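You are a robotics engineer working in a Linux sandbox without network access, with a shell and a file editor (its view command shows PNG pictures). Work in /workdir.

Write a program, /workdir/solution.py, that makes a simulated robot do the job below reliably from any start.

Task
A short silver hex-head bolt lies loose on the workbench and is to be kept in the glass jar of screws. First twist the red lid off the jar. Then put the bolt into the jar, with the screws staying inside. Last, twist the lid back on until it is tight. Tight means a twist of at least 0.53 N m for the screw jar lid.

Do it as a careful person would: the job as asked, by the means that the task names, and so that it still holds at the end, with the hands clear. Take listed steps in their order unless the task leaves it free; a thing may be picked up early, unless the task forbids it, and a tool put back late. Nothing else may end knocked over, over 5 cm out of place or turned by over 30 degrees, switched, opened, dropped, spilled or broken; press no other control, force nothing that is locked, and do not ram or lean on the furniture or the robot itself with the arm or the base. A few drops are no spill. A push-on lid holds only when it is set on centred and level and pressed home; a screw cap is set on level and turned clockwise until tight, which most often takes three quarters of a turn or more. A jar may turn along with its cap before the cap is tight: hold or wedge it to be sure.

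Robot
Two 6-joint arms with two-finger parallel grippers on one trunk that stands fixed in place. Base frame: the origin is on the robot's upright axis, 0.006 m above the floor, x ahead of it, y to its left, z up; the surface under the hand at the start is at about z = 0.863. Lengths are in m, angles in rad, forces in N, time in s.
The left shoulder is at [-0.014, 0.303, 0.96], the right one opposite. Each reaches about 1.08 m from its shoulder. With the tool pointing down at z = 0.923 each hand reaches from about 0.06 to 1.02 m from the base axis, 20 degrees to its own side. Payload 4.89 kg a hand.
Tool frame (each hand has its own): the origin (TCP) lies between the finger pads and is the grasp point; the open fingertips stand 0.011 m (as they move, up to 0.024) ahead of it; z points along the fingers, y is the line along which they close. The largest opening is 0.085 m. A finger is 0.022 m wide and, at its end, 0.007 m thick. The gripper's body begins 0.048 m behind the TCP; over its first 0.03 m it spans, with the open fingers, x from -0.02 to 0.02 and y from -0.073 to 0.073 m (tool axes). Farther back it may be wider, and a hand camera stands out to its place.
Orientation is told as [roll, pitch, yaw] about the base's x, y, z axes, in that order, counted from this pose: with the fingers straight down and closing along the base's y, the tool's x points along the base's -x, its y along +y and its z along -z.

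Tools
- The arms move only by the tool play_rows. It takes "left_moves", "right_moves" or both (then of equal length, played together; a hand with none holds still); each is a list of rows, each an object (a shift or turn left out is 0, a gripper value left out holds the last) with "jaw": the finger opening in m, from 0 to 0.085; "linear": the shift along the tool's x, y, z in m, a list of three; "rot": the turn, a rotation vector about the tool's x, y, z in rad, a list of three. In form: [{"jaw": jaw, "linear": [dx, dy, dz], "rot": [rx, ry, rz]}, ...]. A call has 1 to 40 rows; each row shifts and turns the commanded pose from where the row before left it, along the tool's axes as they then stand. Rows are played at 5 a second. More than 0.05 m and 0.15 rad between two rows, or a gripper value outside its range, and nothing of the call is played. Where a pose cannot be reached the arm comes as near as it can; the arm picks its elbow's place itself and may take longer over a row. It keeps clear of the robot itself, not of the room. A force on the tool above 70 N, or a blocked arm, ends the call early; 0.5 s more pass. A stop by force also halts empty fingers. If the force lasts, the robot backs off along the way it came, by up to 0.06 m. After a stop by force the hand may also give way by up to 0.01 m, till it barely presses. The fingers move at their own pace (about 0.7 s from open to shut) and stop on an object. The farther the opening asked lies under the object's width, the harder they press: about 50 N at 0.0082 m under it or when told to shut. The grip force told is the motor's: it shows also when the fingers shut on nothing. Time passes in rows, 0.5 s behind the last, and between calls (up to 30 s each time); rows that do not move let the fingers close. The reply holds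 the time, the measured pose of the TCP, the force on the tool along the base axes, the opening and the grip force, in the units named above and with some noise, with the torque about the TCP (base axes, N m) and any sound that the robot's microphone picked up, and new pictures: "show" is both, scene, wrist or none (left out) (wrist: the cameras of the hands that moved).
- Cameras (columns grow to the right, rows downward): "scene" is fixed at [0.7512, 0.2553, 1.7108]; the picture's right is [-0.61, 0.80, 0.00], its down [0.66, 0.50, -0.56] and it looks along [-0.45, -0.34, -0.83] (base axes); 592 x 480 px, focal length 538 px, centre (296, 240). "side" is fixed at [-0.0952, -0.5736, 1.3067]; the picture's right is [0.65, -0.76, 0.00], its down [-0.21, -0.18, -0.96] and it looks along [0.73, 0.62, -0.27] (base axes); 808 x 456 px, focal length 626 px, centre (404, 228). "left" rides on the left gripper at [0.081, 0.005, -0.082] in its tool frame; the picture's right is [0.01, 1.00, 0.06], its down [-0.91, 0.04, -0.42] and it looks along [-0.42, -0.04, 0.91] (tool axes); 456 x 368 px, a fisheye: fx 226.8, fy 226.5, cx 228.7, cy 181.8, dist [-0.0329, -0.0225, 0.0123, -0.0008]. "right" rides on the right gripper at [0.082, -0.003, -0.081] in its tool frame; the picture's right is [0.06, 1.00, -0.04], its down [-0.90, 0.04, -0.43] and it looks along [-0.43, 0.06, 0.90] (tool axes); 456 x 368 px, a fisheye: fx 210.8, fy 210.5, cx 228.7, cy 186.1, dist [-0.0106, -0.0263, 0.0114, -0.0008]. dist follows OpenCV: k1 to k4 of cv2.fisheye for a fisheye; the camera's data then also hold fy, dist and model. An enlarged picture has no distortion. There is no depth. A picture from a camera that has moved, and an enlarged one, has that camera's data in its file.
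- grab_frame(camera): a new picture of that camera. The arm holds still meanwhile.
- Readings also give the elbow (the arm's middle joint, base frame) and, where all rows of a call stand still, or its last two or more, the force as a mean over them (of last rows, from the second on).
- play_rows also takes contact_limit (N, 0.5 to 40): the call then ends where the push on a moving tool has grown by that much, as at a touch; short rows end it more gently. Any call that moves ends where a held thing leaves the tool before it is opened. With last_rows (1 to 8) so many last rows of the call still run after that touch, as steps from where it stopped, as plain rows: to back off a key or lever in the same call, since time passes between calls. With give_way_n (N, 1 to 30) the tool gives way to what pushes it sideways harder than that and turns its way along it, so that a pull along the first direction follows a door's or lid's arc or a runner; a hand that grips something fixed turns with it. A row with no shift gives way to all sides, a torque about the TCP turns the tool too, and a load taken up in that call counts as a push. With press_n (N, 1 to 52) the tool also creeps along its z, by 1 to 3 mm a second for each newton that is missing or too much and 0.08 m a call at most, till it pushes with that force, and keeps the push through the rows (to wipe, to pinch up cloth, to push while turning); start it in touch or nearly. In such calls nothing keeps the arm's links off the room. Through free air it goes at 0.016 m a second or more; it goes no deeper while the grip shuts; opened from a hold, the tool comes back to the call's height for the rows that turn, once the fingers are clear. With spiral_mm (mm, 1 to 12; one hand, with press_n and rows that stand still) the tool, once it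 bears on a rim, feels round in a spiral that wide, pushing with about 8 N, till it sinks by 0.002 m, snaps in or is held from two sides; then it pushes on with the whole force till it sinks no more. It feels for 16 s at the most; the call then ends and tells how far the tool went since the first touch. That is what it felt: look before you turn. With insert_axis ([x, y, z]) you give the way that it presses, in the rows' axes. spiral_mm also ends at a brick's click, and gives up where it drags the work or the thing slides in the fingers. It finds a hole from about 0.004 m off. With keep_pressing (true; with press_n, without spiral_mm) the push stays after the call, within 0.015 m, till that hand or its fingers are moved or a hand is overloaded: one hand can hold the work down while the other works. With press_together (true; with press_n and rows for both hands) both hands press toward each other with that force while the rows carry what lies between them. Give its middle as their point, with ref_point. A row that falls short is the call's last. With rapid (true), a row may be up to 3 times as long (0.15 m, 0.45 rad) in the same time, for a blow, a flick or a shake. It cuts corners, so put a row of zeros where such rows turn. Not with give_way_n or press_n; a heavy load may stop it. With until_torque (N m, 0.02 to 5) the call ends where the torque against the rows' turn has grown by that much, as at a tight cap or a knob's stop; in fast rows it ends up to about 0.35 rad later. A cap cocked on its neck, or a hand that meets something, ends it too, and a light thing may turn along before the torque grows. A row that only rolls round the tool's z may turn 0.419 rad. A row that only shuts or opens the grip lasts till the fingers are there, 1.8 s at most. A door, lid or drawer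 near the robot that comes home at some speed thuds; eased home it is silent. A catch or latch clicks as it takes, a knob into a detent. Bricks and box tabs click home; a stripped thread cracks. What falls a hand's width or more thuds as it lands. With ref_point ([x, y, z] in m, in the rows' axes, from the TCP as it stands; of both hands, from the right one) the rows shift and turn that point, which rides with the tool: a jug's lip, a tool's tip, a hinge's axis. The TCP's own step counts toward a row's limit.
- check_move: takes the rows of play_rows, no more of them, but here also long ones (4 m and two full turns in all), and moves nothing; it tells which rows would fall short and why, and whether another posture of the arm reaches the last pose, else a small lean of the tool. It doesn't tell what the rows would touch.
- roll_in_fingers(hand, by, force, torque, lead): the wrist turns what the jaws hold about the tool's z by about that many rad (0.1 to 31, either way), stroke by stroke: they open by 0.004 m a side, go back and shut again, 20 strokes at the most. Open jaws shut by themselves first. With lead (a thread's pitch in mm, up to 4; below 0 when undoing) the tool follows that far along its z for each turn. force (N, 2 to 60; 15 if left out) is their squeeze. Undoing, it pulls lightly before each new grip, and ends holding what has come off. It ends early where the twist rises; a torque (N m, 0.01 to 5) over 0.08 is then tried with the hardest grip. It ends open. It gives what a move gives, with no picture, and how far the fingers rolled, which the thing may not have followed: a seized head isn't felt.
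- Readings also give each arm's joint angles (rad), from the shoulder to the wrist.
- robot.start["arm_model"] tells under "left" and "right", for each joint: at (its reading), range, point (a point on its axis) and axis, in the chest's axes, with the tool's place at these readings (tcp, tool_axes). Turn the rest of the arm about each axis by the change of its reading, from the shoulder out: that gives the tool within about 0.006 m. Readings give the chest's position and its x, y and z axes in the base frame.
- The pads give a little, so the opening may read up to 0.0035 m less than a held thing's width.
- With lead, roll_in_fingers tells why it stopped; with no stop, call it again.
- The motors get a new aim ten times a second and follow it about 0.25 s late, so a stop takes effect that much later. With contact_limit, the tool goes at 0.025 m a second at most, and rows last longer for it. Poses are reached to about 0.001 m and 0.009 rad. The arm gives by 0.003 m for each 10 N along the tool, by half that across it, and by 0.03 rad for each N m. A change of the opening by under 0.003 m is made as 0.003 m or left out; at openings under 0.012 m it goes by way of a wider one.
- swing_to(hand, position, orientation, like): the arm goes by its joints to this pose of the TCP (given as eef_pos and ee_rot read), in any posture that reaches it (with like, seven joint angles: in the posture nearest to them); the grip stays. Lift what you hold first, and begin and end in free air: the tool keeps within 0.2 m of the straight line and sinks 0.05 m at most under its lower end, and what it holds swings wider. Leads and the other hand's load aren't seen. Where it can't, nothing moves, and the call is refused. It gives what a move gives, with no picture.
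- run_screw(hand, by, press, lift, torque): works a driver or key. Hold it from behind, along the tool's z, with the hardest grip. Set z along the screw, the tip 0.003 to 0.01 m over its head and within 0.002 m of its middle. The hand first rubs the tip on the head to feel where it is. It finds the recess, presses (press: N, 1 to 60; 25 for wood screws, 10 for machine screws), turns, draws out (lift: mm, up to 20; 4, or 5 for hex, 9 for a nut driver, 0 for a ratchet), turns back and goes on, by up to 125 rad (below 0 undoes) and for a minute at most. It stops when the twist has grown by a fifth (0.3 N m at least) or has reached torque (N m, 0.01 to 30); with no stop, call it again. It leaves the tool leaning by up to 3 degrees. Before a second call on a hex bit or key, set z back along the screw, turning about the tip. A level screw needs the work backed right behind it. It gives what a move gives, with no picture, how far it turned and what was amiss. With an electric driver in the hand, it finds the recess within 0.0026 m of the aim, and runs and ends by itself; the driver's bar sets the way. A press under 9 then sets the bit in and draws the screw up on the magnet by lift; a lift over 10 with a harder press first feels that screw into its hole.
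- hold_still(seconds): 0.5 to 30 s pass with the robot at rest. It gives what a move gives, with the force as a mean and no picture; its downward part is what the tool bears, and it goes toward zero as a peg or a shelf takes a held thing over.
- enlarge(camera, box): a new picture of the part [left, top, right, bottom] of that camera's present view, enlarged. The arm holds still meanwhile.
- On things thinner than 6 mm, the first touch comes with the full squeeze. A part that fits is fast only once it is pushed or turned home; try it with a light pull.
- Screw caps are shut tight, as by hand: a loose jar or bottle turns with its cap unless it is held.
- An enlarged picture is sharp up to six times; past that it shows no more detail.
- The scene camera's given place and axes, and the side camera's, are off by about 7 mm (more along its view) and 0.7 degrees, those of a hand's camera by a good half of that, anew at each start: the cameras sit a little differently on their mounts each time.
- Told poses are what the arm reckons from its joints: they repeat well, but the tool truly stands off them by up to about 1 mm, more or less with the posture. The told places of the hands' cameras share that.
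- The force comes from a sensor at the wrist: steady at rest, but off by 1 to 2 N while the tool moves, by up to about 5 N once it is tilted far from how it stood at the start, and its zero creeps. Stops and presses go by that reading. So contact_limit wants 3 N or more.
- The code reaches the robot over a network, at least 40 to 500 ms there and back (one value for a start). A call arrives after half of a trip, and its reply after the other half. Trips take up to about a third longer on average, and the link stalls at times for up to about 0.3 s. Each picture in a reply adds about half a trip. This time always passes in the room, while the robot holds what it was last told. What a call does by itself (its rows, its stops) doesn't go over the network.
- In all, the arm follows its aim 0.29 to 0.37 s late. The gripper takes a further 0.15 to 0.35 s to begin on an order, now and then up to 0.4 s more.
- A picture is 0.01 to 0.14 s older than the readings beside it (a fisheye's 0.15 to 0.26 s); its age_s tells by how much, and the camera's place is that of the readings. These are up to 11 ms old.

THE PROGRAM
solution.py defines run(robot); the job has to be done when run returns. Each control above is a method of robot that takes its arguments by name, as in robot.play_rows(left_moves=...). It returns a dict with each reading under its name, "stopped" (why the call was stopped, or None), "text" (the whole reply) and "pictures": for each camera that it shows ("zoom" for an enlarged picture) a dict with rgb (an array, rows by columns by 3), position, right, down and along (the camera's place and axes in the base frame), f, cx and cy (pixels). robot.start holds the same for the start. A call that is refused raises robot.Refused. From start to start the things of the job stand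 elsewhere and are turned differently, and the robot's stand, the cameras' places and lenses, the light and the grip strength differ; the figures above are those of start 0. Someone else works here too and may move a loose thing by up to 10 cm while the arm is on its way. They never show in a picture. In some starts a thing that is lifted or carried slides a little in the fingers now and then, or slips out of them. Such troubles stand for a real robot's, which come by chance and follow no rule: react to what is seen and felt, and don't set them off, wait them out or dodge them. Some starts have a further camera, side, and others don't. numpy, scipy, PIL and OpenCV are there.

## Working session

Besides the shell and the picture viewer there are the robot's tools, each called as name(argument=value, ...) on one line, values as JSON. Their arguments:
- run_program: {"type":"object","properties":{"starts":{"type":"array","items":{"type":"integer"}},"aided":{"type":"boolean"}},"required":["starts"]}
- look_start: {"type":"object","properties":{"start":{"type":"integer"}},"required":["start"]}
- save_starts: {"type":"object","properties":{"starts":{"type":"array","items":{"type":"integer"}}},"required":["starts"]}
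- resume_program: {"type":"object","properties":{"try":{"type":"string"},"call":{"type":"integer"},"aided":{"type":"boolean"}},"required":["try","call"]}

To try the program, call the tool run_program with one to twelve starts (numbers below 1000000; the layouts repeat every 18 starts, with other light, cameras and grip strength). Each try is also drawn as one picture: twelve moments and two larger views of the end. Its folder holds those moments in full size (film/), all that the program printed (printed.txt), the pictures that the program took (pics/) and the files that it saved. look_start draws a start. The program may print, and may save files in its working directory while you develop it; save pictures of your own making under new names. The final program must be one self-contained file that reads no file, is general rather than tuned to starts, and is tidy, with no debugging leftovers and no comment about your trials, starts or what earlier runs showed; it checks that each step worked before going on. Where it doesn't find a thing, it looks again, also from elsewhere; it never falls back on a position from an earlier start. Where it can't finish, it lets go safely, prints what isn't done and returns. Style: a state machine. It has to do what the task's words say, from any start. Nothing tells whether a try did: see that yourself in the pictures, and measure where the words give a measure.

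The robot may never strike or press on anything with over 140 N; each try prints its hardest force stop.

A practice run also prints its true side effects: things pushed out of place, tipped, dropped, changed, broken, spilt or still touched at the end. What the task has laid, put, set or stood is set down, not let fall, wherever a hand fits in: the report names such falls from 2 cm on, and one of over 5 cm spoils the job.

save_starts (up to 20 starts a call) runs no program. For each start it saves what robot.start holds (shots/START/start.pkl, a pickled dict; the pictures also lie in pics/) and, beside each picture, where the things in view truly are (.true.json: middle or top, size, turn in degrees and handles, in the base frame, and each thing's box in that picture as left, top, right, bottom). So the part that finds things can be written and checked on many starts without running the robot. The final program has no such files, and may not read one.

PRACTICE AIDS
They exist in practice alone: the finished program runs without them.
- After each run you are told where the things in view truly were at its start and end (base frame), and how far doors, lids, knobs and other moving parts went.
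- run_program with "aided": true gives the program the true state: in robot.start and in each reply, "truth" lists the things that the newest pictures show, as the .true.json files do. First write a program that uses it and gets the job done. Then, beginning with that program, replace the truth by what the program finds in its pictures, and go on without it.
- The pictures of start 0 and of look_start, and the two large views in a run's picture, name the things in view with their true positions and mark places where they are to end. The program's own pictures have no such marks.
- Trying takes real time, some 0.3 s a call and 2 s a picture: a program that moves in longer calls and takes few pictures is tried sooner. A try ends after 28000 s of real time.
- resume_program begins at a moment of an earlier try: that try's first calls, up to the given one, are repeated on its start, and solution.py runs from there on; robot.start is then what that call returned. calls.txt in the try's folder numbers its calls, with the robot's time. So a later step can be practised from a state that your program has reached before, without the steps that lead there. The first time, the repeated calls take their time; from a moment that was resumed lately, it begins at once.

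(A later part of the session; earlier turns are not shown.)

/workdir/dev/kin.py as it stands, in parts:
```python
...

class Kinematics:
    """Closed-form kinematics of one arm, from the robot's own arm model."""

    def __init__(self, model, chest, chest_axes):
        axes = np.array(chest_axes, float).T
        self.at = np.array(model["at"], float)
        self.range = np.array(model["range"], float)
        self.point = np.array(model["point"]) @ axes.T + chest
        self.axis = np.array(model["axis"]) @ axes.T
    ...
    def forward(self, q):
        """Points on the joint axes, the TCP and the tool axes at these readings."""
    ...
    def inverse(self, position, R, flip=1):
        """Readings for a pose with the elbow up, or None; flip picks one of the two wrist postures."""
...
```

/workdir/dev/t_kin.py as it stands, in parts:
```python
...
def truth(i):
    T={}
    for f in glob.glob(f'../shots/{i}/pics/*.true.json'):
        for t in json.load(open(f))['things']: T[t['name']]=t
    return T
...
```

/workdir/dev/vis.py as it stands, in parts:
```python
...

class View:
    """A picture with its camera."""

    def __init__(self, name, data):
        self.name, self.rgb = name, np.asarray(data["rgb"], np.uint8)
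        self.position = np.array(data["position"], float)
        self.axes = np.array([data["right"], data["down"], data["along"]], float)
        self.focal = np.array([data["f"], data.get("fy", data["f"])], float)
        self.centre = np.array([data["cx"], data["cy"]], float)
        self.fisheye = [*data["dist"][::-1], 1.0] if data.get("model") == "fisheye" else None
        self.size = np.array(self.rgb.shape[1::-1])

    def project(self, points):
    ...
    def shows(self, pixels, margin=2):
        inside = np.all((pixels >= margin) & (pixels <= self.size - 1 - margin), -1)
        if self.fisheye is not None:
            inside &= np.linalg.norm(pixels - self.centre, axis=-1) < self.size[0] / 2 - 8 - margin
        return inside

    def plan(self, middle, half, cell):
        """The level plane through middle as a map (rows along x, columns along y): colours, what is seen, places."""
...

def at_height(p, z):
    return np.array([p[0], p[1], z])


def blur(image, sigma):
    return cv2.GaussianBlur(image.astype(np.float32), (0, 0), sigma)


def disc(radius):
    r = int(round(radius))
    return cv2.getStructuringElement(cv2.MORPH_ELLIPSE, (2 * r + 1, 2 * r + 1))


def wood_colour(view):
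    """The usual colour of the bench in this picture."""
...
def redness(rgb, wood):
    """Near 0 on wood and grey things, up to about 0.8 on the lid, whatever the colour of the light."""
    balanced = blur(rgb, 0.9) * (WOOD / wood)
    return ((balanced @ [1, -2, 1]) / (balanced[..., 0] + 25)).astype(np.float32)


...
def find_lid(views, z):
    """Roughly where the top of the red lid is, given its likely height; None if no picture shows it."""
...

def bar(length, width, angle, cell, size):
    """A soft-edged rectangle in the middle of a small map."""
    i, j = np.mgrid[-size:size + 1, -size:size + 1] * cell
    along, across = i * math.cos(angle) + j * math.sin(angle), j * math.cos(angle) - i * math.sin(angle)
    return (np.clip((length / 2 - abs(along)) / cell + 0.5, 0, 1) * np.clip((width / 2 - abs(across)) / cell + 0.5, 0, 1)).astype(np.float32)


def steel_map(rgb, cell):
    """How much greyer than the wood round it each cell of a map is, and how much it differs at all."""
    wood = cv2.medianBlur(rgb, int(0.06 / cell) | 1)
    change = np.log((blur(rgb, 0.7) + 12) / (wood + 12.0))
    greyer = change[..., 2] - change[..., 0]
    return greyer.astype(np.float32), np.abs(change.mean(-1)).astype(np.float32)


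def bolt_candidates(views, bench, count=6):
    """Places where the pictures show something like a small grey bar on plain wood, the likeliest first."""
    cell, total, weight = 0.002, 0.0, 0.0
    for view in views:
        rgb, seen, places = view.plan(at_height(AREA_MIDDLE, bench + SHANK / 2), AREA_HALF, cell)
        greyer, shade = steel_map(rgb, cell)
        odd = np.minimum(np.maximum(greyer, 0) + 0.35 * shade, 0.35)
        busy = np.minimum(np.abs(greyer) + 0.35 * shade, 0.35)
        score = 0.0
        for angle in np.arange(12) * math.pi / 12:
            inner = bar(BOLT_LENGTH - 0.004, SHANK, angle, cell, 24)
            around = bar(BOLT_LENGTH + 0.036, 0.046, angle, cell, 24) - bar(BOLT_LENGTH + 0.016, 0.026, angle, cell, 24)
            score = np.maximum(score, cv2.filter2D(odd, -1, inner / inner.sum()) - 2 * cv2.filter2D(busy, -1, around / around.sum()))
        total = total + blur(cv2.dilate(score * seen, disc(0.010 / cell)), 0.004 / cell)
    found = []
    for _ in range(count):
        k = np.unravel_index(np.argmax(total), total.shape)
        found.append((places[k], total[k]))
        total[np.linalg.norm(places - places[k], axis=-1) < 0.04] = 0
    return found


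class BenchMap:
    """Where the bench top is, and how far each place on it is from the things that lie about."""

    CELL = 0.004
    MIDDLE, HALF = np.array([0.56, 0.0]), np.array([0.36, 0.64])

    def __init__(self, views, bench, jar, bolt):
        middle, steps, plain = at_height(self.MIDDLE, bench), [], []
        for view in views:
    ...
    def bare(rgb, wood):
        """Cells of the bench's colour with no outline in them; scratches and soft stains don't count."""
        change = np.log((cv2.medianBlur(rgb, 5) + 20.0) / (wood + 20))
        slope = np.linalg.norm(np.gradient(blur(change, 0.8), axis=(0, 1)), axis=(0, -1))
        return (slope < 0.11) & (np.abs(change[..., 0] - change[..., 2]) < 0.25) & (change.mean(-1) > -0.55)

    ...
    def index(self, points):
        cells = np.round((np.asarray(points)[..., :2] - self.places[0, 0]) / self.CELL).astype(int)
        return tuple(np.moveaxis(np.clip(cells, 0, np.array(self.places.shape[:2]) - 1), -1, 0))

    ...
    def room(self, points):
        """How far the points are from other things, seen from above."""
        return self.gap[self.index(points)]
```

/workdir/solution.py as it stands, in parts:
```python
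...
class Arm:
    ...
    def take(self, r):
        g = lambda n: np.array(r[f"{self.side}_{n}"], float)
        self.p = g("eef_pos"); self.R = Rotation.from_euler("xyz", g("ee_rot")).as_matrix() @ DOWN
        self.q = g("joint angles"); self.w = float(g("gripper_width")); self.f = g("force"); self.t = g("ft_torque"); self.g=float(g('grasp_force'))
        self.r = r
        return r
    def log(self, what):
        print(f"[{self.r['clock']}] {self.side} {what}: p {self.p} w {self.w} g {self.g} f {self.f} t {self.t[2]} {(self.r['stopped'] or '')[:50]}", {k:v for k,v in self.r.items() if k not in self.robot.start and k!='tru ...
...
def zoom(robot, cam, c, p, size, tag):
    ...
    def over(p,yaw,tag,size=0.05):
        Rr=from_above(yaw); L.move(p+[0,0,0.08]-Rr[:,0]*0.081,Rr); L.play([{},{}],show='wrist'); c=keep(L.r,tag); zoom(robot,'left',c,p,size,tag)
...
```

View /workdir/pics/m.png

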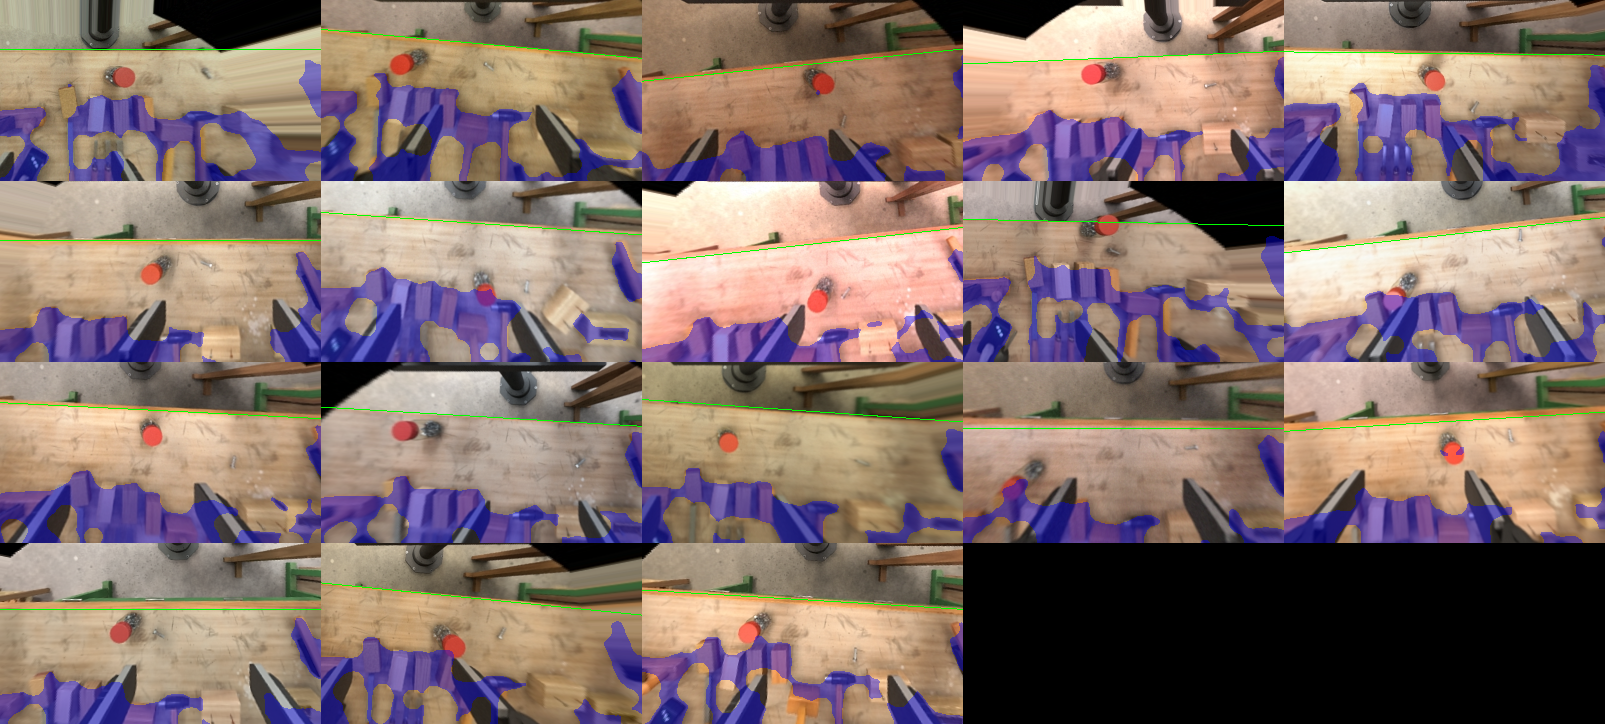

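```bash
cd /workdir/dev && cat > p0_head.py <<'E'
"""Put the loose hex bolt into the jar of screws and screw the lid back on tight.

One hand, the holder, grips the jar from the side throughout. The other, the worker, twists the
lid off, sets it down, lowers the bolt into the jar at a slant, and twists the lid back on.
Lengths are in m, angles in rad, forces in N; places are in the base frame.
"""
import math
from collections import Counter

import cv2
import numpy as np
from scipy.ndimage import map_coordinates, maximum_filter1d
from scipy.optimize import least_squares, minimize
from scipy.spatial.distance import cdist
from scipy.spatial.transform import Rotation

# Nominal sizes of the things; heights count from the bench top.
BENCH_Z = 0.868
JAR_RADIUS, RING_TOP, SCREWS_TOP = 0.036, 0.085, 0.035
LID_TOP, LID_RADIUS, LID_HEIGHT = 0.102, 0.0305, 0.015
BOLT_LENGTH, SHANK, HEAD, HEAD_LENGTH = 0.047, 0.010, 0.017, 0.007
THREAD_LEAD = 0.004 / (2 * math.pi)
TIGHT, TIGHTEN_TO = 0.53, 0.8

# How the things are taken.
HOLD_HEIGHT, HOLD_DIP, HOLD_STANDOFF = 0.059, 0.05, 0.07
LID_GRIP, LID_OPEN, LID_SHUT = 0.009, 0.076, 0.05
BOLT_OPEN, BOLT_LEAN = 0.026, 0.85
FINGERTIP, FINGER_HALF_WIDTH = 0.024, 0.011
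LOOK_HEIGHT = 0.12

# The part of the bench that is searched, and a neutral colour for its wood.
AREA_MIDDLE, AREA_HALF = np.array([0.58, 0.0]), np.array([0.30, 0.62])
WOOD = np.array([200.0, 165.0, 130.0])

UP = np.array([0.0, 0.0, 1.0])
DOWN = np.diag([-1.0, 1.0, -1.0])


class Stuck(Exception):
    """The job can't be carried on."""


class Slipped(Exception):
    """What the worker carried has left its fingers."""


# ---------------------------------------------------------------- geometry

def unit(v):
    return np.asarray(v, float) / np.linalg.norm(v)


def wrap(a):
    return (a + math.pi) % (2 * math.pi) - math.pi


def heading(a):
    return np.array([math.cos(a), math.sin(a), 0.0])


def at_height(p, z):
    return np.array([p[0], p[1], z])


def apart(a, b):
    """Distance as seen from above."""
    return np.linalg.norm(np.asarray(a)[..., :2] - np.asarray(b)[..., :2], axis=-1)


def turn(vector):
    """Rotation matrix of a rotation vector."""
    return cv2.Rodrigues(np.asarray(vector, float))[0]


def turn_between(a, b):
    """Rotation vector, in the axes of a, that turns a into b."""
    return Rotation.from_matrix(a.T @ b).as_rotvec()


def tool_axes(yaw, lean=0.0):
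    """Fingers down, camera opposite to the heading yaw; the wrist then leans over toward that heading."""
    return turn(UP * yaw) @ turn([0, lean, 0]) @ DOWN


def gap_between(a, b):
    """Least distance between two sets of balls, each ball given as x, y, z, radius."""
    return np.min(cdist(a[:, :3], b[:, :3]) - a[:, 3:] - b[:, 3])


E
python3 - <<'E'
s=open('/workdir/dev/kin.py').read()
open('/workdir/dev/p1_kin.py','w').write(s[s.index('class Kinematics'):]+'\n\n')
s=open('/workdir/dev/vis.py').read()
s='# ---------------------------------------------------------------- seeing\n\n'+s[s.index('class View'):]
s=s.replace('''def at_height(p, z):
    return np.array([p[0], p[1], z])


''','')
s=s.replace("def __init__(self, name, data):","def __init__(self, name, data, correction=0.0):").replace('''self.position = np.array(data["position"], float)''','''self.correction = correction
        self.position = np.array(data["position"], float) + correction''')
s=s.replace('''def bar(''','''def fit_circle(view, rough):
    """Middle of the red lid, or of the red ring on the jar's neck, seen from straight above; None if absent."""
    wood, cell = wood_colour(view), 0.001
    rgb, seen, places = view.plan(rough, 0.07, cell)
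    red = np.clip(redness(rgb, wood), 0, 0.3) * seen
    distance = np.hypot(*np.mgrid[-42:43, -42:43]) * cell
    best = (-1.0, None, None)
    for radius in LID_RADIUS * np.arange(0.88, 1.13, 0.03):
        inner, outer = (np.float32(abs(distance - radius - shift) < 0.0012) for shift in (-0.0014, 0.003))
        score = cv2.filter2D(red.astype(np.float32), -1, inner / inner.sum() - outer / outer.sum(), borderType=cv2.BORDER_CONSTANT)
        if score.max() > best[0]:
            best = (score.max(), places.reshape(-1, 3)[np.argmax(score)], radius)
    _, middle, radius = best
    spokes = np.array([heading(a) for a in np.arange(90) * 2 * math.pi / 90])
    radii = radius + np.arange(-0.003, 0.003, 0.0001)
    pixels = view.project(middle + spokes[:, None] * radii[:, None])
    profiles = map_coordinates(redness(view.rgb, wood), [pixels[..., 1], pixels[..., 0]], order=1, mode="nearest")
    drop = profiles[:, :-8] - profiles[:, 8:]
    edge = (middle + spokes * radii[4 + np.argmax(drop, axis=1), None])[drop.max(axis=1) > 0.03]
    if len(edge) < 50:
        return None
    fit = least_squares(lambda c: apart(edge, c) - c[2], [*middle[:2], radius], loss="cauchy", f_scale=0.0003, x_scale=0.001)
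    return at_height(fit.x, rough[2]) if np.sum(abs(fit.fun) < 0.0006) >= 50 else None


def lid_from_the_side(view, expected):
    """Where the lid is, by the bearings of its two sides in a level view; None if it isn't about there."""
    mask = cv2.morphologyEx(np.uint8(redness(view.rgb, wood_colour(view)) > 0.3), cv2.MORPH_OPEN, disc(3))
    labels = cv2.connectedComponents(mask)[1]
    pixel = view.project(expected + LID_RADIUS * unit((view.position - expected) * [1, 1, 0]) - UP * LID_HEIGHT / 2)
    if not view.shows(pixel) or not mask[int(pixel[1]), int(pixel[0])]:
        return None
    rays = view.rays(np.argwhere(labels == labels[int(pixel[1]), int(pixel[0])])[:, ::-1])
    right, left = np.percentile(np.arctan2(rays[:, 1], rays[:, 0]), [0.2, 99.8])
    return at_height(view.position + heading((left + right) / 2) * LID_RADIUS / math.sin((left - right) / 2), expected[2])


def bar(''')
s=s.replace('''def bar(length, width, angle, cell, size):
    """A soft-edged rectangle in the middle of a small map."""
    i, j = np.mgrid[-size:size + 1, -size:size + 1] * cell
''','''def bar(length, width, angle, cell, size, shift=(0.0, 0.0)):
    """A soft-edged rectangle about the middle of a small map."""
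    i, j = np.mgrid[-size:size + 1, -size:size + 1] * cell - np.reshape(shift[:2], (2, 1, 1))
''')
s=s.replace("cell, total, weight = 0.002, 0.0, 0.0","cell, total = 0.002, 0.0").replace("found.append((places[k], total[k]))","found.append(places[k])")
s=s.replace('''class BenchMap''','''def fit_bolt(view, rough):
    """Middle of the bolt and its heading from head to tip, as x, y, z, heading; None if no bolt is there."""
    cell, size = 0.0008, 42
    fine, _, _ = view.plan(rough, 0.064, cell / 2)
    rgb, seen, places = view.plan(rough, 0.064, cell)
    greyer, shade = steel_map(rgb, cell)
    light = np.log(fine.mean(-1) + 12)
    glitter = blur(abs(blur(light, 0.7) - blur(light, 2.5)), 1.5)[::2, ::2]
    steel = np.float32(np.clip((greyer + 0.15 * shade + glitter) / 0.25, 0, 1) * seen)

    def pattern(angle, shift=np.zeros(2)):
        head = shift - heading(angle)[:2] * (BOLT_LENGTH - HEAD_LENGTH) / 2
        shape = np.maximum(bar(BOLT_LENGTH, SHANK, angle, cell, size, shift), bar(HEAD_LENGTH, HEAD, angle, cell, size, head))
        window = bar(BOLT_LENGTH + 0.014, HEAD + 0.009, angle, cell, size, shift)
        shape = (shape - shape.sum() / window.sum()) * window
        return shape / np.linalg.norm(shape), window

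    def likeness(apply, angle, shift=np.zeros(2)):
        shape, window = pattern(angle, shift)
        spread = apply(steel ** 2, window) - apply(steel, window) ** 2 / window.sum()
        return apply(steel, shape) / np.sqrt(np.maximum(spread, 0) + 0.01 * window.sum())

    angles = np.arange(48) * 2 * math.pi / 48
    scores = np.array([likeness(lambda a, k: cv2.matchTemplate(a, k, cv2.TM_CCORR), angle) for angle in angles])
    n, i, j = np.unravel_index(np.argmax(scores), scores.shape)
    part = np.s_[i:i + 2 * size + 1, j:j + 2 * size + 1]
    fit = minimize(lambda v: -likeness(lambda a, k: np.sum(a[part] * k), angles[n] + 0.06 * v[2], v[:2] * cell), np.zeros(3),
                   method="Nelder-Mead", options={"initial_simplex": np.eye(4, 3), "xatol": 0.05, "fatol": 1e-3})
    note('boltfit', -fit.fun, scores[(n + 24) % 48].max())  # DEV
    if -fit.fun < 0.72:
        return None
    return np.array([*(places[i + size, j + size, :2] + fit.x[:2] * cell), rough[2], wrap(angles[n] + 0.06 * fit.x[2])])


def jar_contents(view, ring):
    """A map of the light and dark of what lies in the open jar."""
    light = np.log(view.plan(ring - UP * (RING_TOP - SCREWS_TOP), 0.036, 0.0004)[0].mean(-1) + 12)
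    return blur(light, 1.0) - blur(light, 6.0)


def bolt_was_added(before, after):
    """Whether a patch of the bolt's size now covers screws that could be seen before."""
    _, _, _, (j, i) = cv2.minMaxLoc(cv2.matchTemplate(after[30:-30, 30:-30], before[38:-38, 38:-38], cv2.TM_CCOEFF_NORMED))
    after = np.roll(after, (8 - i, 8 - j), (0, 1))
    changed = 1 - 2 * blur(before * after, 4) / (blur(before ** 2 + after ** 2, 4) + 1e-4)
    inside = disc(len(after) // 2) & (np.hypot(*np.indices(after.shape) - len(after) // 2) * 0.0004 < 0.030)
    changed = np.float32(changed * inside)
    bars = [bar(0.036, 0.007, angle, 0.0004, 48) for angle in np.arange(18) * math.pi / 18]
    most = max(cv2.filter2D(changed, -1, b / b.sum()).max() for b in bars)
    note('added', most, np.median(changed[inside > 0]))  # DEV
    return most - np.median(changed[inside > 0]) > 0.4


class BenchMap''')
s=s.replace("slope < 0.11","slope < 0.075")
open('/workdir/dev/p2_vis.py','w').write(s+'\n\n')
E
cat > p3_hand.py <<'E'
# ---------------------------------------------------------------- moving

class Hand:
    """One arm with its gripper and camera. It keeps track of the commanded pose, p and R."""

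    def __init__(self, robot, readings, side):
        self.robot, self.readings, self.side = robot, readings, side
        self.outward = 1.0 if side == "left" else -1.0
        self.kinematics = Kinematics(readings["arm_model"][side], np.array(readings["chest position"]), readings["chest axes"])
        self.p, self.R = self.measured()
        self.camera = self.R.T @ (np.array(readings["pictures"][side]["position"]) - self.p)
        self.camera_error = np.zeros(3)
        self.calibrated = False
        self.flip = 1
        self.load, self.load_width = None, 0.0

    def read(self, name):
        return np.array(self.readings[f"{self.side}_{name}"], float)

    def measured(self):
        return self.read("eef_pos"), Rotation.from_euler("xyz", self.read("ee_rot")).as_matrix() @ DOWN

    @property
    def joints(self):
        return self.read("joint angles")

    @property
    def width(self):
        return float(self.read("gripper_width"))

    def holds(self, width, tolerance):
        return abs(self.width - width) < tolerance and self.read("grasp_force") > 10

    def solve(self, p, R, flip=None):
        """Joint readings for a pose that keeps off the joints' ends and the singular postures, or None."""
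        q = self.kinematics.inverse(p, R, flip or self.flip)
        if q is None or q[3] < 0.3 or abs(math.sin(q[5])) < 0.35:
            return None
        spare = np.delete(np.minimum(q - self.kinematics.range[:, 0], self.kinematics.range[:, 1] - q), 2)
        return q if spare.min() > 0.04 else None

    def balls(self, q, jaw):
        """The hand, what it carries and the arm as balls (x, y, z, radius)."""
        points, p, R = self.kinematics.forward(q)
        finger = np.array([[0, jaw / 2 + 0.005, 0.008, 0.012], [0, jaw / 2 + 0.008, -0.012, 0.014],
                           [0, jaw / 2 + 0.016, -0.030, 0.018], [0, 0.15 * jaw + 0.04, -0.050, 0.017],
                           [0, 0.08 * jaw + 0.05, -0.070, 0.017], [0, 0.015, -0.068, 0.024]])
        body = [[-0.04, 0, -0.102, 0.026], [self.camera[0], 0, self.camera[2] - 0.016, 0.021],
                [0, 0, -0.12, 0.043], [0, 0, -0.16, 0.043], [0, 0, -0.20, 0.045], [0, 0, -0.25, 0.055]]
        load = {None: [], "lid": [[x, 0, 0.014, 0.02] for x in (-0.016, 0.016)], "bolt": [[0.01, 0, 0.04, 0.018]]}
        hand = np.array([*body, *finger, *(finger * [1, -1, 1, 1]), *load[self.load]])
        hand[:, :3] = p + hand[:, :3] @ R.T
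        inboard = (points[1] - points[0]) * [1, 1, 0]
        links = [(points[4], points[5], 3, 0.058), (points[3], points[4], 9, 0.05), (points[3], points[3] + inboard, 3, 0.075),
                 (points[1], points[3] + inboard, 7, 0.065)]
        return np.vstack([hand] + [np.c_[np.linspace(a, b, n), np.full(n, radius)] for a, b, n, radius in links])

    def follow(self, poses, jaw=None, settle=0, **options):
        """Play one row for each pose. False if the robot ended the call early."""
        poses = list(poses) + [poses[-1]] * settle
        for first in range(0, len(poses), 40):
            part = [(self.p, self.R)] + poses[first:first + 40]
            rows = [{"linear": (R.T @ (p1 - p)).tolist(), "rot": turn_between(R, R1).tolist()}
                    for (p, R), (p1, R1) in zip(part, part[1:])]
            if jaw is not None:
                rows[0]["jaw"] = float(jaw)
            reply = self.robot.play_rows(**{f"{self.side}_moves": rows}, **options)
            self.readings.update(reply)
            self.p, self.R = self.stopping_place(part, rows) if reply["stopped"] else part[-1]
            if self.load and not self.holds(self.load_width, 0.006):
                raise Slipped(self.load)
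            if reply["stopped"]:
                return False
        return True

    def stopping_place(self, poses, rows):
        """After a stop the commanded pose lies on the rows' way, as far along as the tool got."""
        here, axes = self.measured()
        way = [(p + R @ row["linear"] * s, R @ turn(np.multiply(row["rot"], s)))
               for (p, R), row in zip(poses, rows) for s in np.linspace(0, 1, 11)]
        misses = [np.linalg.norm(p - here) + 0.1 * np.linalg.norm(R - axes) for p, R in way]
        return way[np.argmin(misses)] if min(misses) < 0.008 else (here, axes)

    def line_to(self, p, R, step):
        rotation = turn_between(self.R, R)
        count = max(1, math.ceil(np.linalg.norm(p - self.p) / step), math.ceil(np.linalg.norm(rotation) / 0.14))
        return [(self.p + (p - self.p) * s, self.R @ turn(rotation * s)) for s in np.arange(1, count + 1) / count]

    def move(self, p, R=None, step=0.03, **options):
        return self.follow(self.line_to(p, self.R if R is None else R, step), **options)

    def feel(self, p, limit=4.0):
        """Move gently; False if something is in the way."""
        return self.move(p, step=0.004, contact_limit=limit)

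    def touch_down(self, lowest):
        """Sink slowly until something is touched; False if nothing is down to that height."""
        return not self.move(at_height(self.p, lowest), step=0.0015, contact_limit=3.0)

    def rise(self, by, **options):
        return self.move(self.p + UP * by, step=0.015, **options)

    def true_up(self):
        """At rest in free air, take out any difference between the commanded and the measured pose."""
        (p, R), (here, axes) = (self.p, self.R), self.measured()
        if np.linalg.norm(here - p) > 0.02:
            raise Stuck(f"the {self.side} arm didn't get where it was sent")
        if np.linalg.norm(here - p) > 0.001 or np.linalg.norm(turn_between(axes, R)) > 0.008:
            self.p, self.R = here, axes
            self.move(p, R, settle=2)

    def twist(self, angle, step, **options):
        """Turn clockwise about the tool's z, following the jar's thread."""
        parts = np.linspace(0, angle, math.ceil(abs(angle) / step) + 1)[1:]
        return self.follow([(self.p - UP * THREAD_LEAD * a, self.R @ turn([0, 0, a])) for a in parts], **options)

    def room_to_twist(self, sense, q=None):
        """How far the last joint lets the tool turn clockwise (sense 1) or the other way (sense -1)."""
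        k = self.kinematics
        roll = (self.joints if q is None else q)[6]
        return k.range[6, 1] - roll if sense * (k.axis[6] @ k.tool[:, 2]) > 0 else roll - k.range[6, 0]

    def set_jaw(self, opening):
        self.load = None
        self.follow([(self.p, self.R)], jaw=opening, settle=2)

    def carry(self, thing):
        self.load, self.load_width = thing, self.width

    def swing(self, p, R, flip):
        """Go to a pose by the joints, which can also turn the wrist over."""
        q = self.kinematics.inverse(p, R, flip)
        orientation = Rotation.from_matrix(R @ DOWN).as_euler("xyz").tolist()
        self.readings.update(self.robot.swing_to(hand=self.side, position=p.tolist(), orientation=orientation, like=q.tolist()))
        self.p, self.R, self.flip = p, R, flip
        self.follow([(p, R)])
        self.true_up()

    def picture(self):
        data = self.robot.grab_frame(camera=self.side)["pictures"][self.side]
        return View(self.side, data, self.R @ self.camera_error)


E
cat > p4_job.py <<'E'
# ---------------------------------------------------------------- the workplace

class Workplace:
    """What is known of the bench and the things on it, and how the hands look and get about there."""

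    YAWS = np.arange(36) * math.pi / 18

    def __init__(self, robot):
        self.robot = robot
        readings = dict(robot.start)
        self.hands = [Hand(robot, readings, side) for side in ("left", "right")]
        self.worker, self.holder = self.hands
        self.bench = BENCH_Z
        self.map = None
        self.jar = None    # the middle of its foot
        self.lid = None    # the middle of its top, while it lies on the bench
        self.bolt = None   # x, y, z and the heading from head to tip

    # -- keeping clear

    def over_jar(self, height, shift=0.0):
        return at_height(self.jar, self.bench + height) + shift

    def obstacles(self, hand, shift=None):
        """Balls for the other arm and the jar, as they are or after the holder has slid the jar by shift."""
        other = self.holder if hand is self.worker else self.worker
        q = other.joints if shift is None else other.solve(other.p + shift, other.R)
        balls = list(other.balls(q, other.width))
        if self.jar is not None:
            foot = self.over_jar(0.0, 0.0 if shift is None else shift)
            balls += [[*(foot + UP * z), JAR_RADIUS + 0.002] for z in (0.015, 0.04, 0.06)]
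            balls += [[*(foot + UP * 0.09 + 0.02 * heading(a)), 0.015] for a in self.YAWS[::4]]
        return np.array(balls)

    def crowding(self, balls):
        """How far the balls reach into other things on the bench, or toward the wall and the room's sides."""
        worst = np.max(abs(balls[:, 1]) + balls[:, 3]) - 0.60
        if self.map is not None:
            low = balls[balls[:, 2] - balls[:, 3] < self.bench + 0.08]
            worst = max(worst, np.max(self.map.depth(balls) + balls[:, 3]) - 0.40, *(low[:, 3] - self.map.room(low)))
        return max(worst, 0.0)

    def best_pose(self, hand, poses, jaw, cost, least_gap=0.012, shift=None):
        """Of the poses in reach that clear the jar and the other arm, the one with the most room and least cost."""
        others, rated = self.obstacles(hand, shift), []
        for p, R in poses:
            q = hand.solve(p, R)
            if q is not None:
                balls = hand.balls(q, jaw)
                gap = gap_between(balls, others)
                if gap >= least_gap:
                    rated.append((cost(q, balls) + 100 * self.crowding(balls) - 60 * min(gap, 0.04), p, R))
        best = min(rated, key=lambda r: r[0], default=[math.inf])
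        return best[1:] if best[0] < math.inf else None

    @staticmethod
    def least_turn(hand):
        return lambda q, balls: 0.3 * abs(q[6] - hand.joints[6])

    def route(self, hand, p, R, z):
        """Poses up to the height z, across and down to p; the tool turns the way that its joints allow."""
        a, b = at_height(hand.p, max(z, hand.p[2])), at_height(p, max(z, p[2]))
        qa, qb = hand.kinematics.inverse(a, hand.R, hand.flip), hand.kinematics.inverse(b, R, hand.flip)
        if qa is None or qb is None:
            return None
        shares = np.linspace(0, 1, 17)
        axes = [hand.kinematics.forward(qa + (qb - qa) * s)[2] for s in shares]
        rate = 16 * max(np.linalg.norm(turn_between(u, v)) for u, v in zip(axes, axes[1:]))
        step = 0.025 if hand.load else 0.04
        count = max(1, math.ceil(rate / 0.14), math.ceil(np.linalg.norm(b - a) / step))
        across = [(a + (b - a) * s, hand.kinematics.forward(qa + (qb - qa) * s)[2]) for s in np.arange(1, count) / count]
        up = [(x, hand.R) for x in np.linspace(hand.p, a, math.ceil((a[2] - hand.p[2]) / step) + 1)[1:]]
        down = [(x, R) for x in np.linspace(b, p, math.ceil((b[2] - p[2]) / step) + 1)]
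        return up + across + down

    def travel(self, hand, p, R, jaw=None):
        """Bring a hand to a pose by the lowest route that is clear."""
        others, opening, rated = self.obstacles(hand), max(hand.width, jaw or 0.0), []
        for height in (0.05, 0.09, 0.14, 0.18, 0.23, 0.28, 0.34):
            poses = self.route(hand, p, R, self.bench + height)
            postures = [hand.kinematics.inverse(*pose, hand.flip) for pose in poses or []]
            if poses and all(q is not None for q in postures):
                balls = np.vstack([hand.balls(q, opening) for q in postures])
                gap = gap_between(balls, others)
                if gap > 0.002 and np.min(balls[:, 2] - balls[:, 3]) > self.bench:
                    rated.append((height + 20 * self.crowding(balls) - 20 * min(gap, 0.02), poses))
        if not rated:
            raise Stuck(f"the {self.side} hand has no clear way")
        if not hand.follow(min(rated, key=lambda r: r[0])[1], jaw=jaw, settle=2):
            raise Stuck(f"the {self.side} arm was stopped on its way")
        hand.true_up()

    def rest_pose(self, hand):
        places = [np.array([0.36, hand.outward * y, self.bench + 0.33]) for y in (0.30, 0.35, 0.40, 0.45)]
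        return next((p for p in places if self.jar is None or apart(p, self.jar) > 0.33), places[-1]), tool_axes(0.0)

    # -- looking

    def pictures(self, hands):
        return [View("scene", self.robot.grab_frame(camera="scene")["pictures"]["scene"])] + [hand.picture() for hand in hands]

    def enlarged(self, view, place, half=0.06):
        pixels = view.project([place + half * heading(a) for a in self.YAWS])
        box = np.clip([pixels.min(0), pixels.max(0)], 0, view.size).round().astype(int)
        data = self.robot.enlarge(camera=view.name, box=box.ravel().tolist())["pictures"]["zoom"]
        return View(view.name, data, view.correction)

    def search(self, hands, find):
        """Apply find to new pictures, from where the hands are and then from elsewhere over the bench."""
        found = find(self.pictures(hands))
        for x, y in ((0.52, 0.28), (0.60, 0.05), (0.50, -0.12), (0.66, 0.34), (0.38, 0.32)):
            for hand in hands:
                if found is None:
                    place = np.array([x, hand.outward * y, self.bench + 0.28])
                    pose = self.best_pose(hand, [(place, tool_axes(a)) for a in self.YAWS], 0.085, lambda q, _: abs(q[6]), 0.04)
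                    if pose:
                        self.travel(hand, *pose, jaw=0.085)
                        found = find(self.pictures(hands))
        return found

    def spot_bolt(self, views):
        """Check the likely places in enlarged pictures until one holds the bolt."""
        for place in bolt_candidates(views, self.bench):
            if self.map is not None and self.map.depth(place) < -0.03:
                continue
            seeing = [view for view in views if view.shows(view.project(place), 8)]
            seeing.sort(key=lambda view: -view.focal[0] * (view.position - place)[2] ** 3 / np.sum((view.position - place) ** 2) ** 2)
            for view in seeing[:2]:
                bolt = fit_bolt(self.enlarged(view, place), place)
                if bolt is not None:
                    return bolt
        return None

    def look_poses(self, hand, place):
        """Poses that have the hand's camera straight above a place."""
        return [(at_height(place - R @ hand.camera, place[2] + LOOK_HEIGHT), R) for R in map(tool_axes, self.YAWS)]

    def measure(self, hand, fit, place, cost=None):
        """Look straight down on a thing. Gives what fit makes of it, or None, and the picture."""
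        for _ in range(3):
            poses = self.look_poses(hand, place[:3])
            choices = (self.best_pose(hand, [(p + UP * extra, R) for p, R in poses], hand.width, cost or self.least_turn(hand))
                       for extra in (0.0, 0.06, 0.12))
            pose = next(filter(None, choices), None)
            if pose is None:
                raise Stuck(f"the {hand.side} hand can't get its camera over the place")
            self.travel(hand, *pose)
            view = self.enlarged(hand.picture(), place[:3])
            found = fit(view, place[:3])
            note('measured', fit.__name__, found)  # DEV
            if found is None or apart(found, place) < 0.015:
                return found, view
            place = found
        return None, view

    def calibrate(self, hand, top):
        """Measure the lid with the hand turned three ways; the differences tell how its camera truly sits."""
        hand.camera_error, rows, seen = np.zeros(3), [], []
        for roll in np.array([1.8, 0.0, -1.8]) * np.sign(hand.joints[6] or 1.0):
            top, _ = self.measure(hand, fit_circle, top, lambda q, _: 3 * abs(q[6] - roll))
            if top is None:
                return None
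            rows.append(np.c_[np.eye(2), -hand.R[:2, :2]])
            seen.append(top[:2])
        rows, seen = np.vstack(rows), np.concatenate(seen)
        fit = np.linalg.solve(rows.T @ rows + np.diag([0, 0, 0.01, 0.01]), rows.T @ seen)
        note('calibrated', fit, rows @ fit - seen)  # DEV
        if np.max(abs(rows @ fit - seen)) > 0.002 or np.linalg.norm(fit[2:]) > 0.016:
            return None
        hand.camera_error, hand.calibrated = np.array([*fit[2:], 0.0]), True
        return at_height(fit, top[2])

    # -- choosing grips and places

    def hold_pose(self, bearing, back=0.0, up=0.0, shift=0.0):
        """The holder's pose with its fingers round the jar, pointing along bearing, camera on top."""
        p = self.over_jar(HOLD_HEIGHT + up, shift) - (0.002 + back) * heading(bearing)
        return p, tool_axes(bearing + math.pi, math.pi / 2 - HOLD_DIP)

    def hold_bearings(self):
        """Bearings on which the holder can come at the jar, the best first."""
        hand, rated = self.holder, []
        bolt = np.array([[*self.bolt[:3], BOLT_LENGTH / 2]])
        for bearing in -hand.outward * np.arange(-0.7, 1.3, 0.05):
            way = [hand.solve(*self.hold_pose(bearing, *offset), -1) for offset in ((0, 0), (HOLD_STANDOFF, 0), (HOLD_STANDOFF, 0.19))]
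            if any(q is None for q in way):
                continue
            balls = np.vstack([hand.balls(q, 0.085) for q in way[:2]])
            cost = abs(bearing + 0.4 * hand.outward) + 40 * self.crowding(balls) - 60 * min(gap_between(balls, bolt), 0.04)
            cost += max(6 * max(q[3] - 2.55, 0) + 4 * max(0.7 - abs(math.sin(q[5])), 0) for q in way)
            rated.append((cost, bearing))
        return [bearing for _, bearing in sorted(rated)]

    def worker_reaches_jar(self, shift=0.0):
        poses = self.look_poses(self.worker, self.over_jar(LID_TOP, shift))[::3]
        return np.mean([self.worker.solve(*pose) is not None for pose in poses]) > 0.65

    def slide_is_free(self, shift):
        """Whether the holder can slide the jar by shift without leaving the bench or meeting anything."""
        hand, gaps = self.holder, []
        loose = np.array([[*thing[:3], 0.032] for thing in (self.bolt, self.lid) if thing is not None])
        for share in np.linspace(0, 1, 7):
            q, foot = hand.solve(hand.p + shift * share, hand.R), self.over_jar(0.01, shift * share)
            if q is None:
                return False
            balls = np.vstack([hand.balls(q, hand.width), [*foot, JAR_RADIUS]])
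            gaps.append([min(gap_between(balls, loose), 0.01), -self.crowding(balls + [0, 0, 0, 0.01])])
        depth, now = self.map.depth(foot), self.map.depth(self.jar)
        return np.all(np.array(gaps) >= np.array(gaps[0]) - 1e-4) and 0.07 <= depth <= max(now, 0.12)

    def jar_slide(self, suits):
        """The shortest free slide of the jar after which the worker reaches it and suits(shift) holds."""
        for distance in np.arange(0.03, 0.36, 0.02):
            for shift in (distance * heading(a) for a in self.YAWS):
                if self.map.depth(self.jar + shift) >= 0.07 and self.worker_reaches_jar(shift) and self.slide_is_free(shift) and suits(shift):
                    return shift
        raise Stuck("there is no room to work round the jar")

    def lid_pose(self, top, shift=None, least_gap=0.006):
        """The worker's pose for taking or leaving the lid on the bench."""
        poses = [(top + UP * LID_GRIP, tool_axes(a)) for a in self.YAWS]
        return self.best_pose(self.worker, poses, 0.085, lambda q, _: -0.3 * self.worker.room_to_twist(1, q), least_gap, shift)

    def upright_pose(self, bolt, shift=None, least_gap=0.005):
        """The worker's pose for taking the bolt from straight above."""
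        p = at_height(bolt[:3] + 0.004 * heading(bolt[3]), self.bench + FINGERTIP)
        poses = [(p, tool_axes(bolt[3] + a)) for a in (0, math.pi)]
        return self.best_pose(self.worker, poses, BOLT_OPEN, self.least_turn(self.worker), least_gap, shift)

    def slanted_pose(self, bolt, least_gap=0.01):
        """The worker's pose for taking the bolt's tip with the fingers' corners, so that it will hang head down."""
        R = tool_axes(bolt[3], BOLT_LEAN)
        p = at_height(bolt[:3] + 0.012 * heading(bolt[3]), self.bench) - R @ [-FINGER_HALF_WIDTH, 0, FINGERTIP]

        def cost(q, balls):
            low = balls[balls[:, 2] - balls[:, 3] < self.bench + 0.08]
            in_front = np.max(self.map.depth(low)) < max(0.18, self.map.depth(bolt) + 0.02)
            off_lid = gap_between(balls, np.array([[*(self.lid - UP * 0.04), 0.05]])) > 0
            return 0.0 if in_front and off_lid and self.crowding(balls) == 0 else math.inf

        return self.best_pose(self.worker, [(p, R)], BOLT_OPEN, cost, least_gap)

    def free_places(self, near, avoid):
        """Bare places on the bench's front strip that are in reach and away from some things, the best first."""
        places = self.map.places[::4, ::4].reshape(-1, 2)
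        depth = self.map.depth(places)
        cost = apart(places, near) + 2 * abs(depth - 0.11) + 8 * np.maximum(0.08 - self.map.room(places), 0)
        fit = (depth > 0.075) & (depth < 0.19) & (self.map.room(places) > 0.045)
        fit &= apart(places, self.worker.kinematics.point[0]) < 0.78
        for thing in avoid:
            fit &= apart(places, thing) > 0.11
        return [at_height(p, self.bench) for p in places[fit][np.argsort(cost[fit])]]

    def parking_pose(self):
        for place in self.free_places(self.jar, [self.jar] + ([] if self.bolt is None else [self.bolt])):
            pose = self.lid_pose(place + UP * LID_HEIGHT, least_gap=0.025)
            if pose:
                return pose
        raise Stuck("there is no free place to set things down")

    def laying_pose(self, grip):
        """Where to bring the upright grip so that the bolt lies well for the slanted one."""
        places = self.free_places(self.bolt, [self.jar, self.lid])[:240:4]
        for place in places:
            for angle in sorted(wrap(self.YAWS), key=abs):
                bolts = [np.array([*place, self.bolt[3] + angle + error]) for error in (0, -0.15, 0.15)]
                if all(self.slanted_pose(bolt, 0.025) for bolt in bolts):
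                    spin = turn(UP * angle)
                    pose = (place + spin @ (grip[0] - at_height(self.bolt, self.bench)), spin @ grip[1])
                    if self.best_pose(self.worker, [pose], BOLT_OPEN, lambda q, _: 0.0):
                        return pose
        raise Stuck("there is no free place to take the bolt afresh")

    def twisting_axes(self, sense):
        """Tool axes over the jar that leave the wrist nearly a full turn in that sense."""
        hand, p = self.worker, self.over_jar(LID_TOP + LID_GRIP)
        postures = [(hand.solve(p, R), R) for R in map(tool_axes, self.YAWS)]
        return max((hand.room_to_twist(sense, q), k, R) for k, (q, R) in enumerate(postures) if q is not None)[2]


# ---------------------------------------------------------------- the state machine

class Job(Workplace):
    """Each state does one step, checks it and returns the next state."""

    MOST_VISITS = 8

    def __init__(self, robot):
        super().__init__(robot)
        self.bearing = None      # on which the holder has come down to the jar
        self.slides = []         # by which the jar has been slid from its place
        self.screws_alone = None
        self.opened = self.bolt_inside = self.tight = False

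    def run(self):
        state, visits = self.survey, Counter()
        try:
            while state:
                visits[state.__name__] += 1
                note('STATE', state.__name__)  # DEV
                if visits[state.__name__] > self.MOST_VISITS:
                    raise Stuck(f"the step '{state.__name__.replace('_', ' ')}' keeps failing")
                try:
                    state = state()
                except Slipped:
                    state = self.recover
            print("Done: the bolt is in the jar and the lid is tight.")
        except (Stuck, self.robot.Refused) as trouble:
            self.give_up(trouble)

    def survey(self):
        """Find the jar and the bolt, map the bench and share out the work."""
        views = []

        def find(pictures):
            views.extend(pictures)
            top = find_lid(pictures, self.bench + LID_TOP)
            self.jar = self.jar if top is None else at_height(top, self.bench)
            self.bolt = self.spot_bolt(pictures) if self.bolt is None else self.bolt
            return None if self.jar is None or self.bolt is None else True

        self.jar = self.bolt = None
        if not self.search(self.hands, find):
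            raise Stuck(f"the {'jar' if self.jar is None else 'bolt'} wasn't found")
        self.map = BenchMap(views, self.bench, self.jar, self.bolt)
        self.worker, self.holder = sorted(self.hands, key=lambda hand: (
            apart(self.bolt, hand.kinematics.point[0]) > 0.82, hand.outward * (self.jar[1] - self.bolt[1])))
        note('survey', self.jar, self.bolt, self.worker.side, self.map.edge, self.map.inward)  # DEV
        self.travel(self.worker, *self.rest_pose(self.worker))
        return self.measure_jar

    def measure_jar(self):
        """Take the jar's place with the holder's camera and its height with the holder's fingertips."""
        hand = self.holder
        top = self.calibrate(hand, self.over_jar(LID_TOP))
        if top is None:
            return self.start_over
        self.jar = at_height(top, self.bench)
        self.travel(hand, top + UP * (FINGERTIP + 0.035), hand.R, jaw=0.016)
        touched = hand.touch_down(top[2] + FINGERTIP - 0.03)
        bench = hand.read("eef_pos")[2] - FINGERTIP - LID_TOP
        hand.rise(0.1, jaw=0.085)
        if not touched or abs(bench - BENCH_Z) > 0.028:
            return self.start_over
        self.bench = bench
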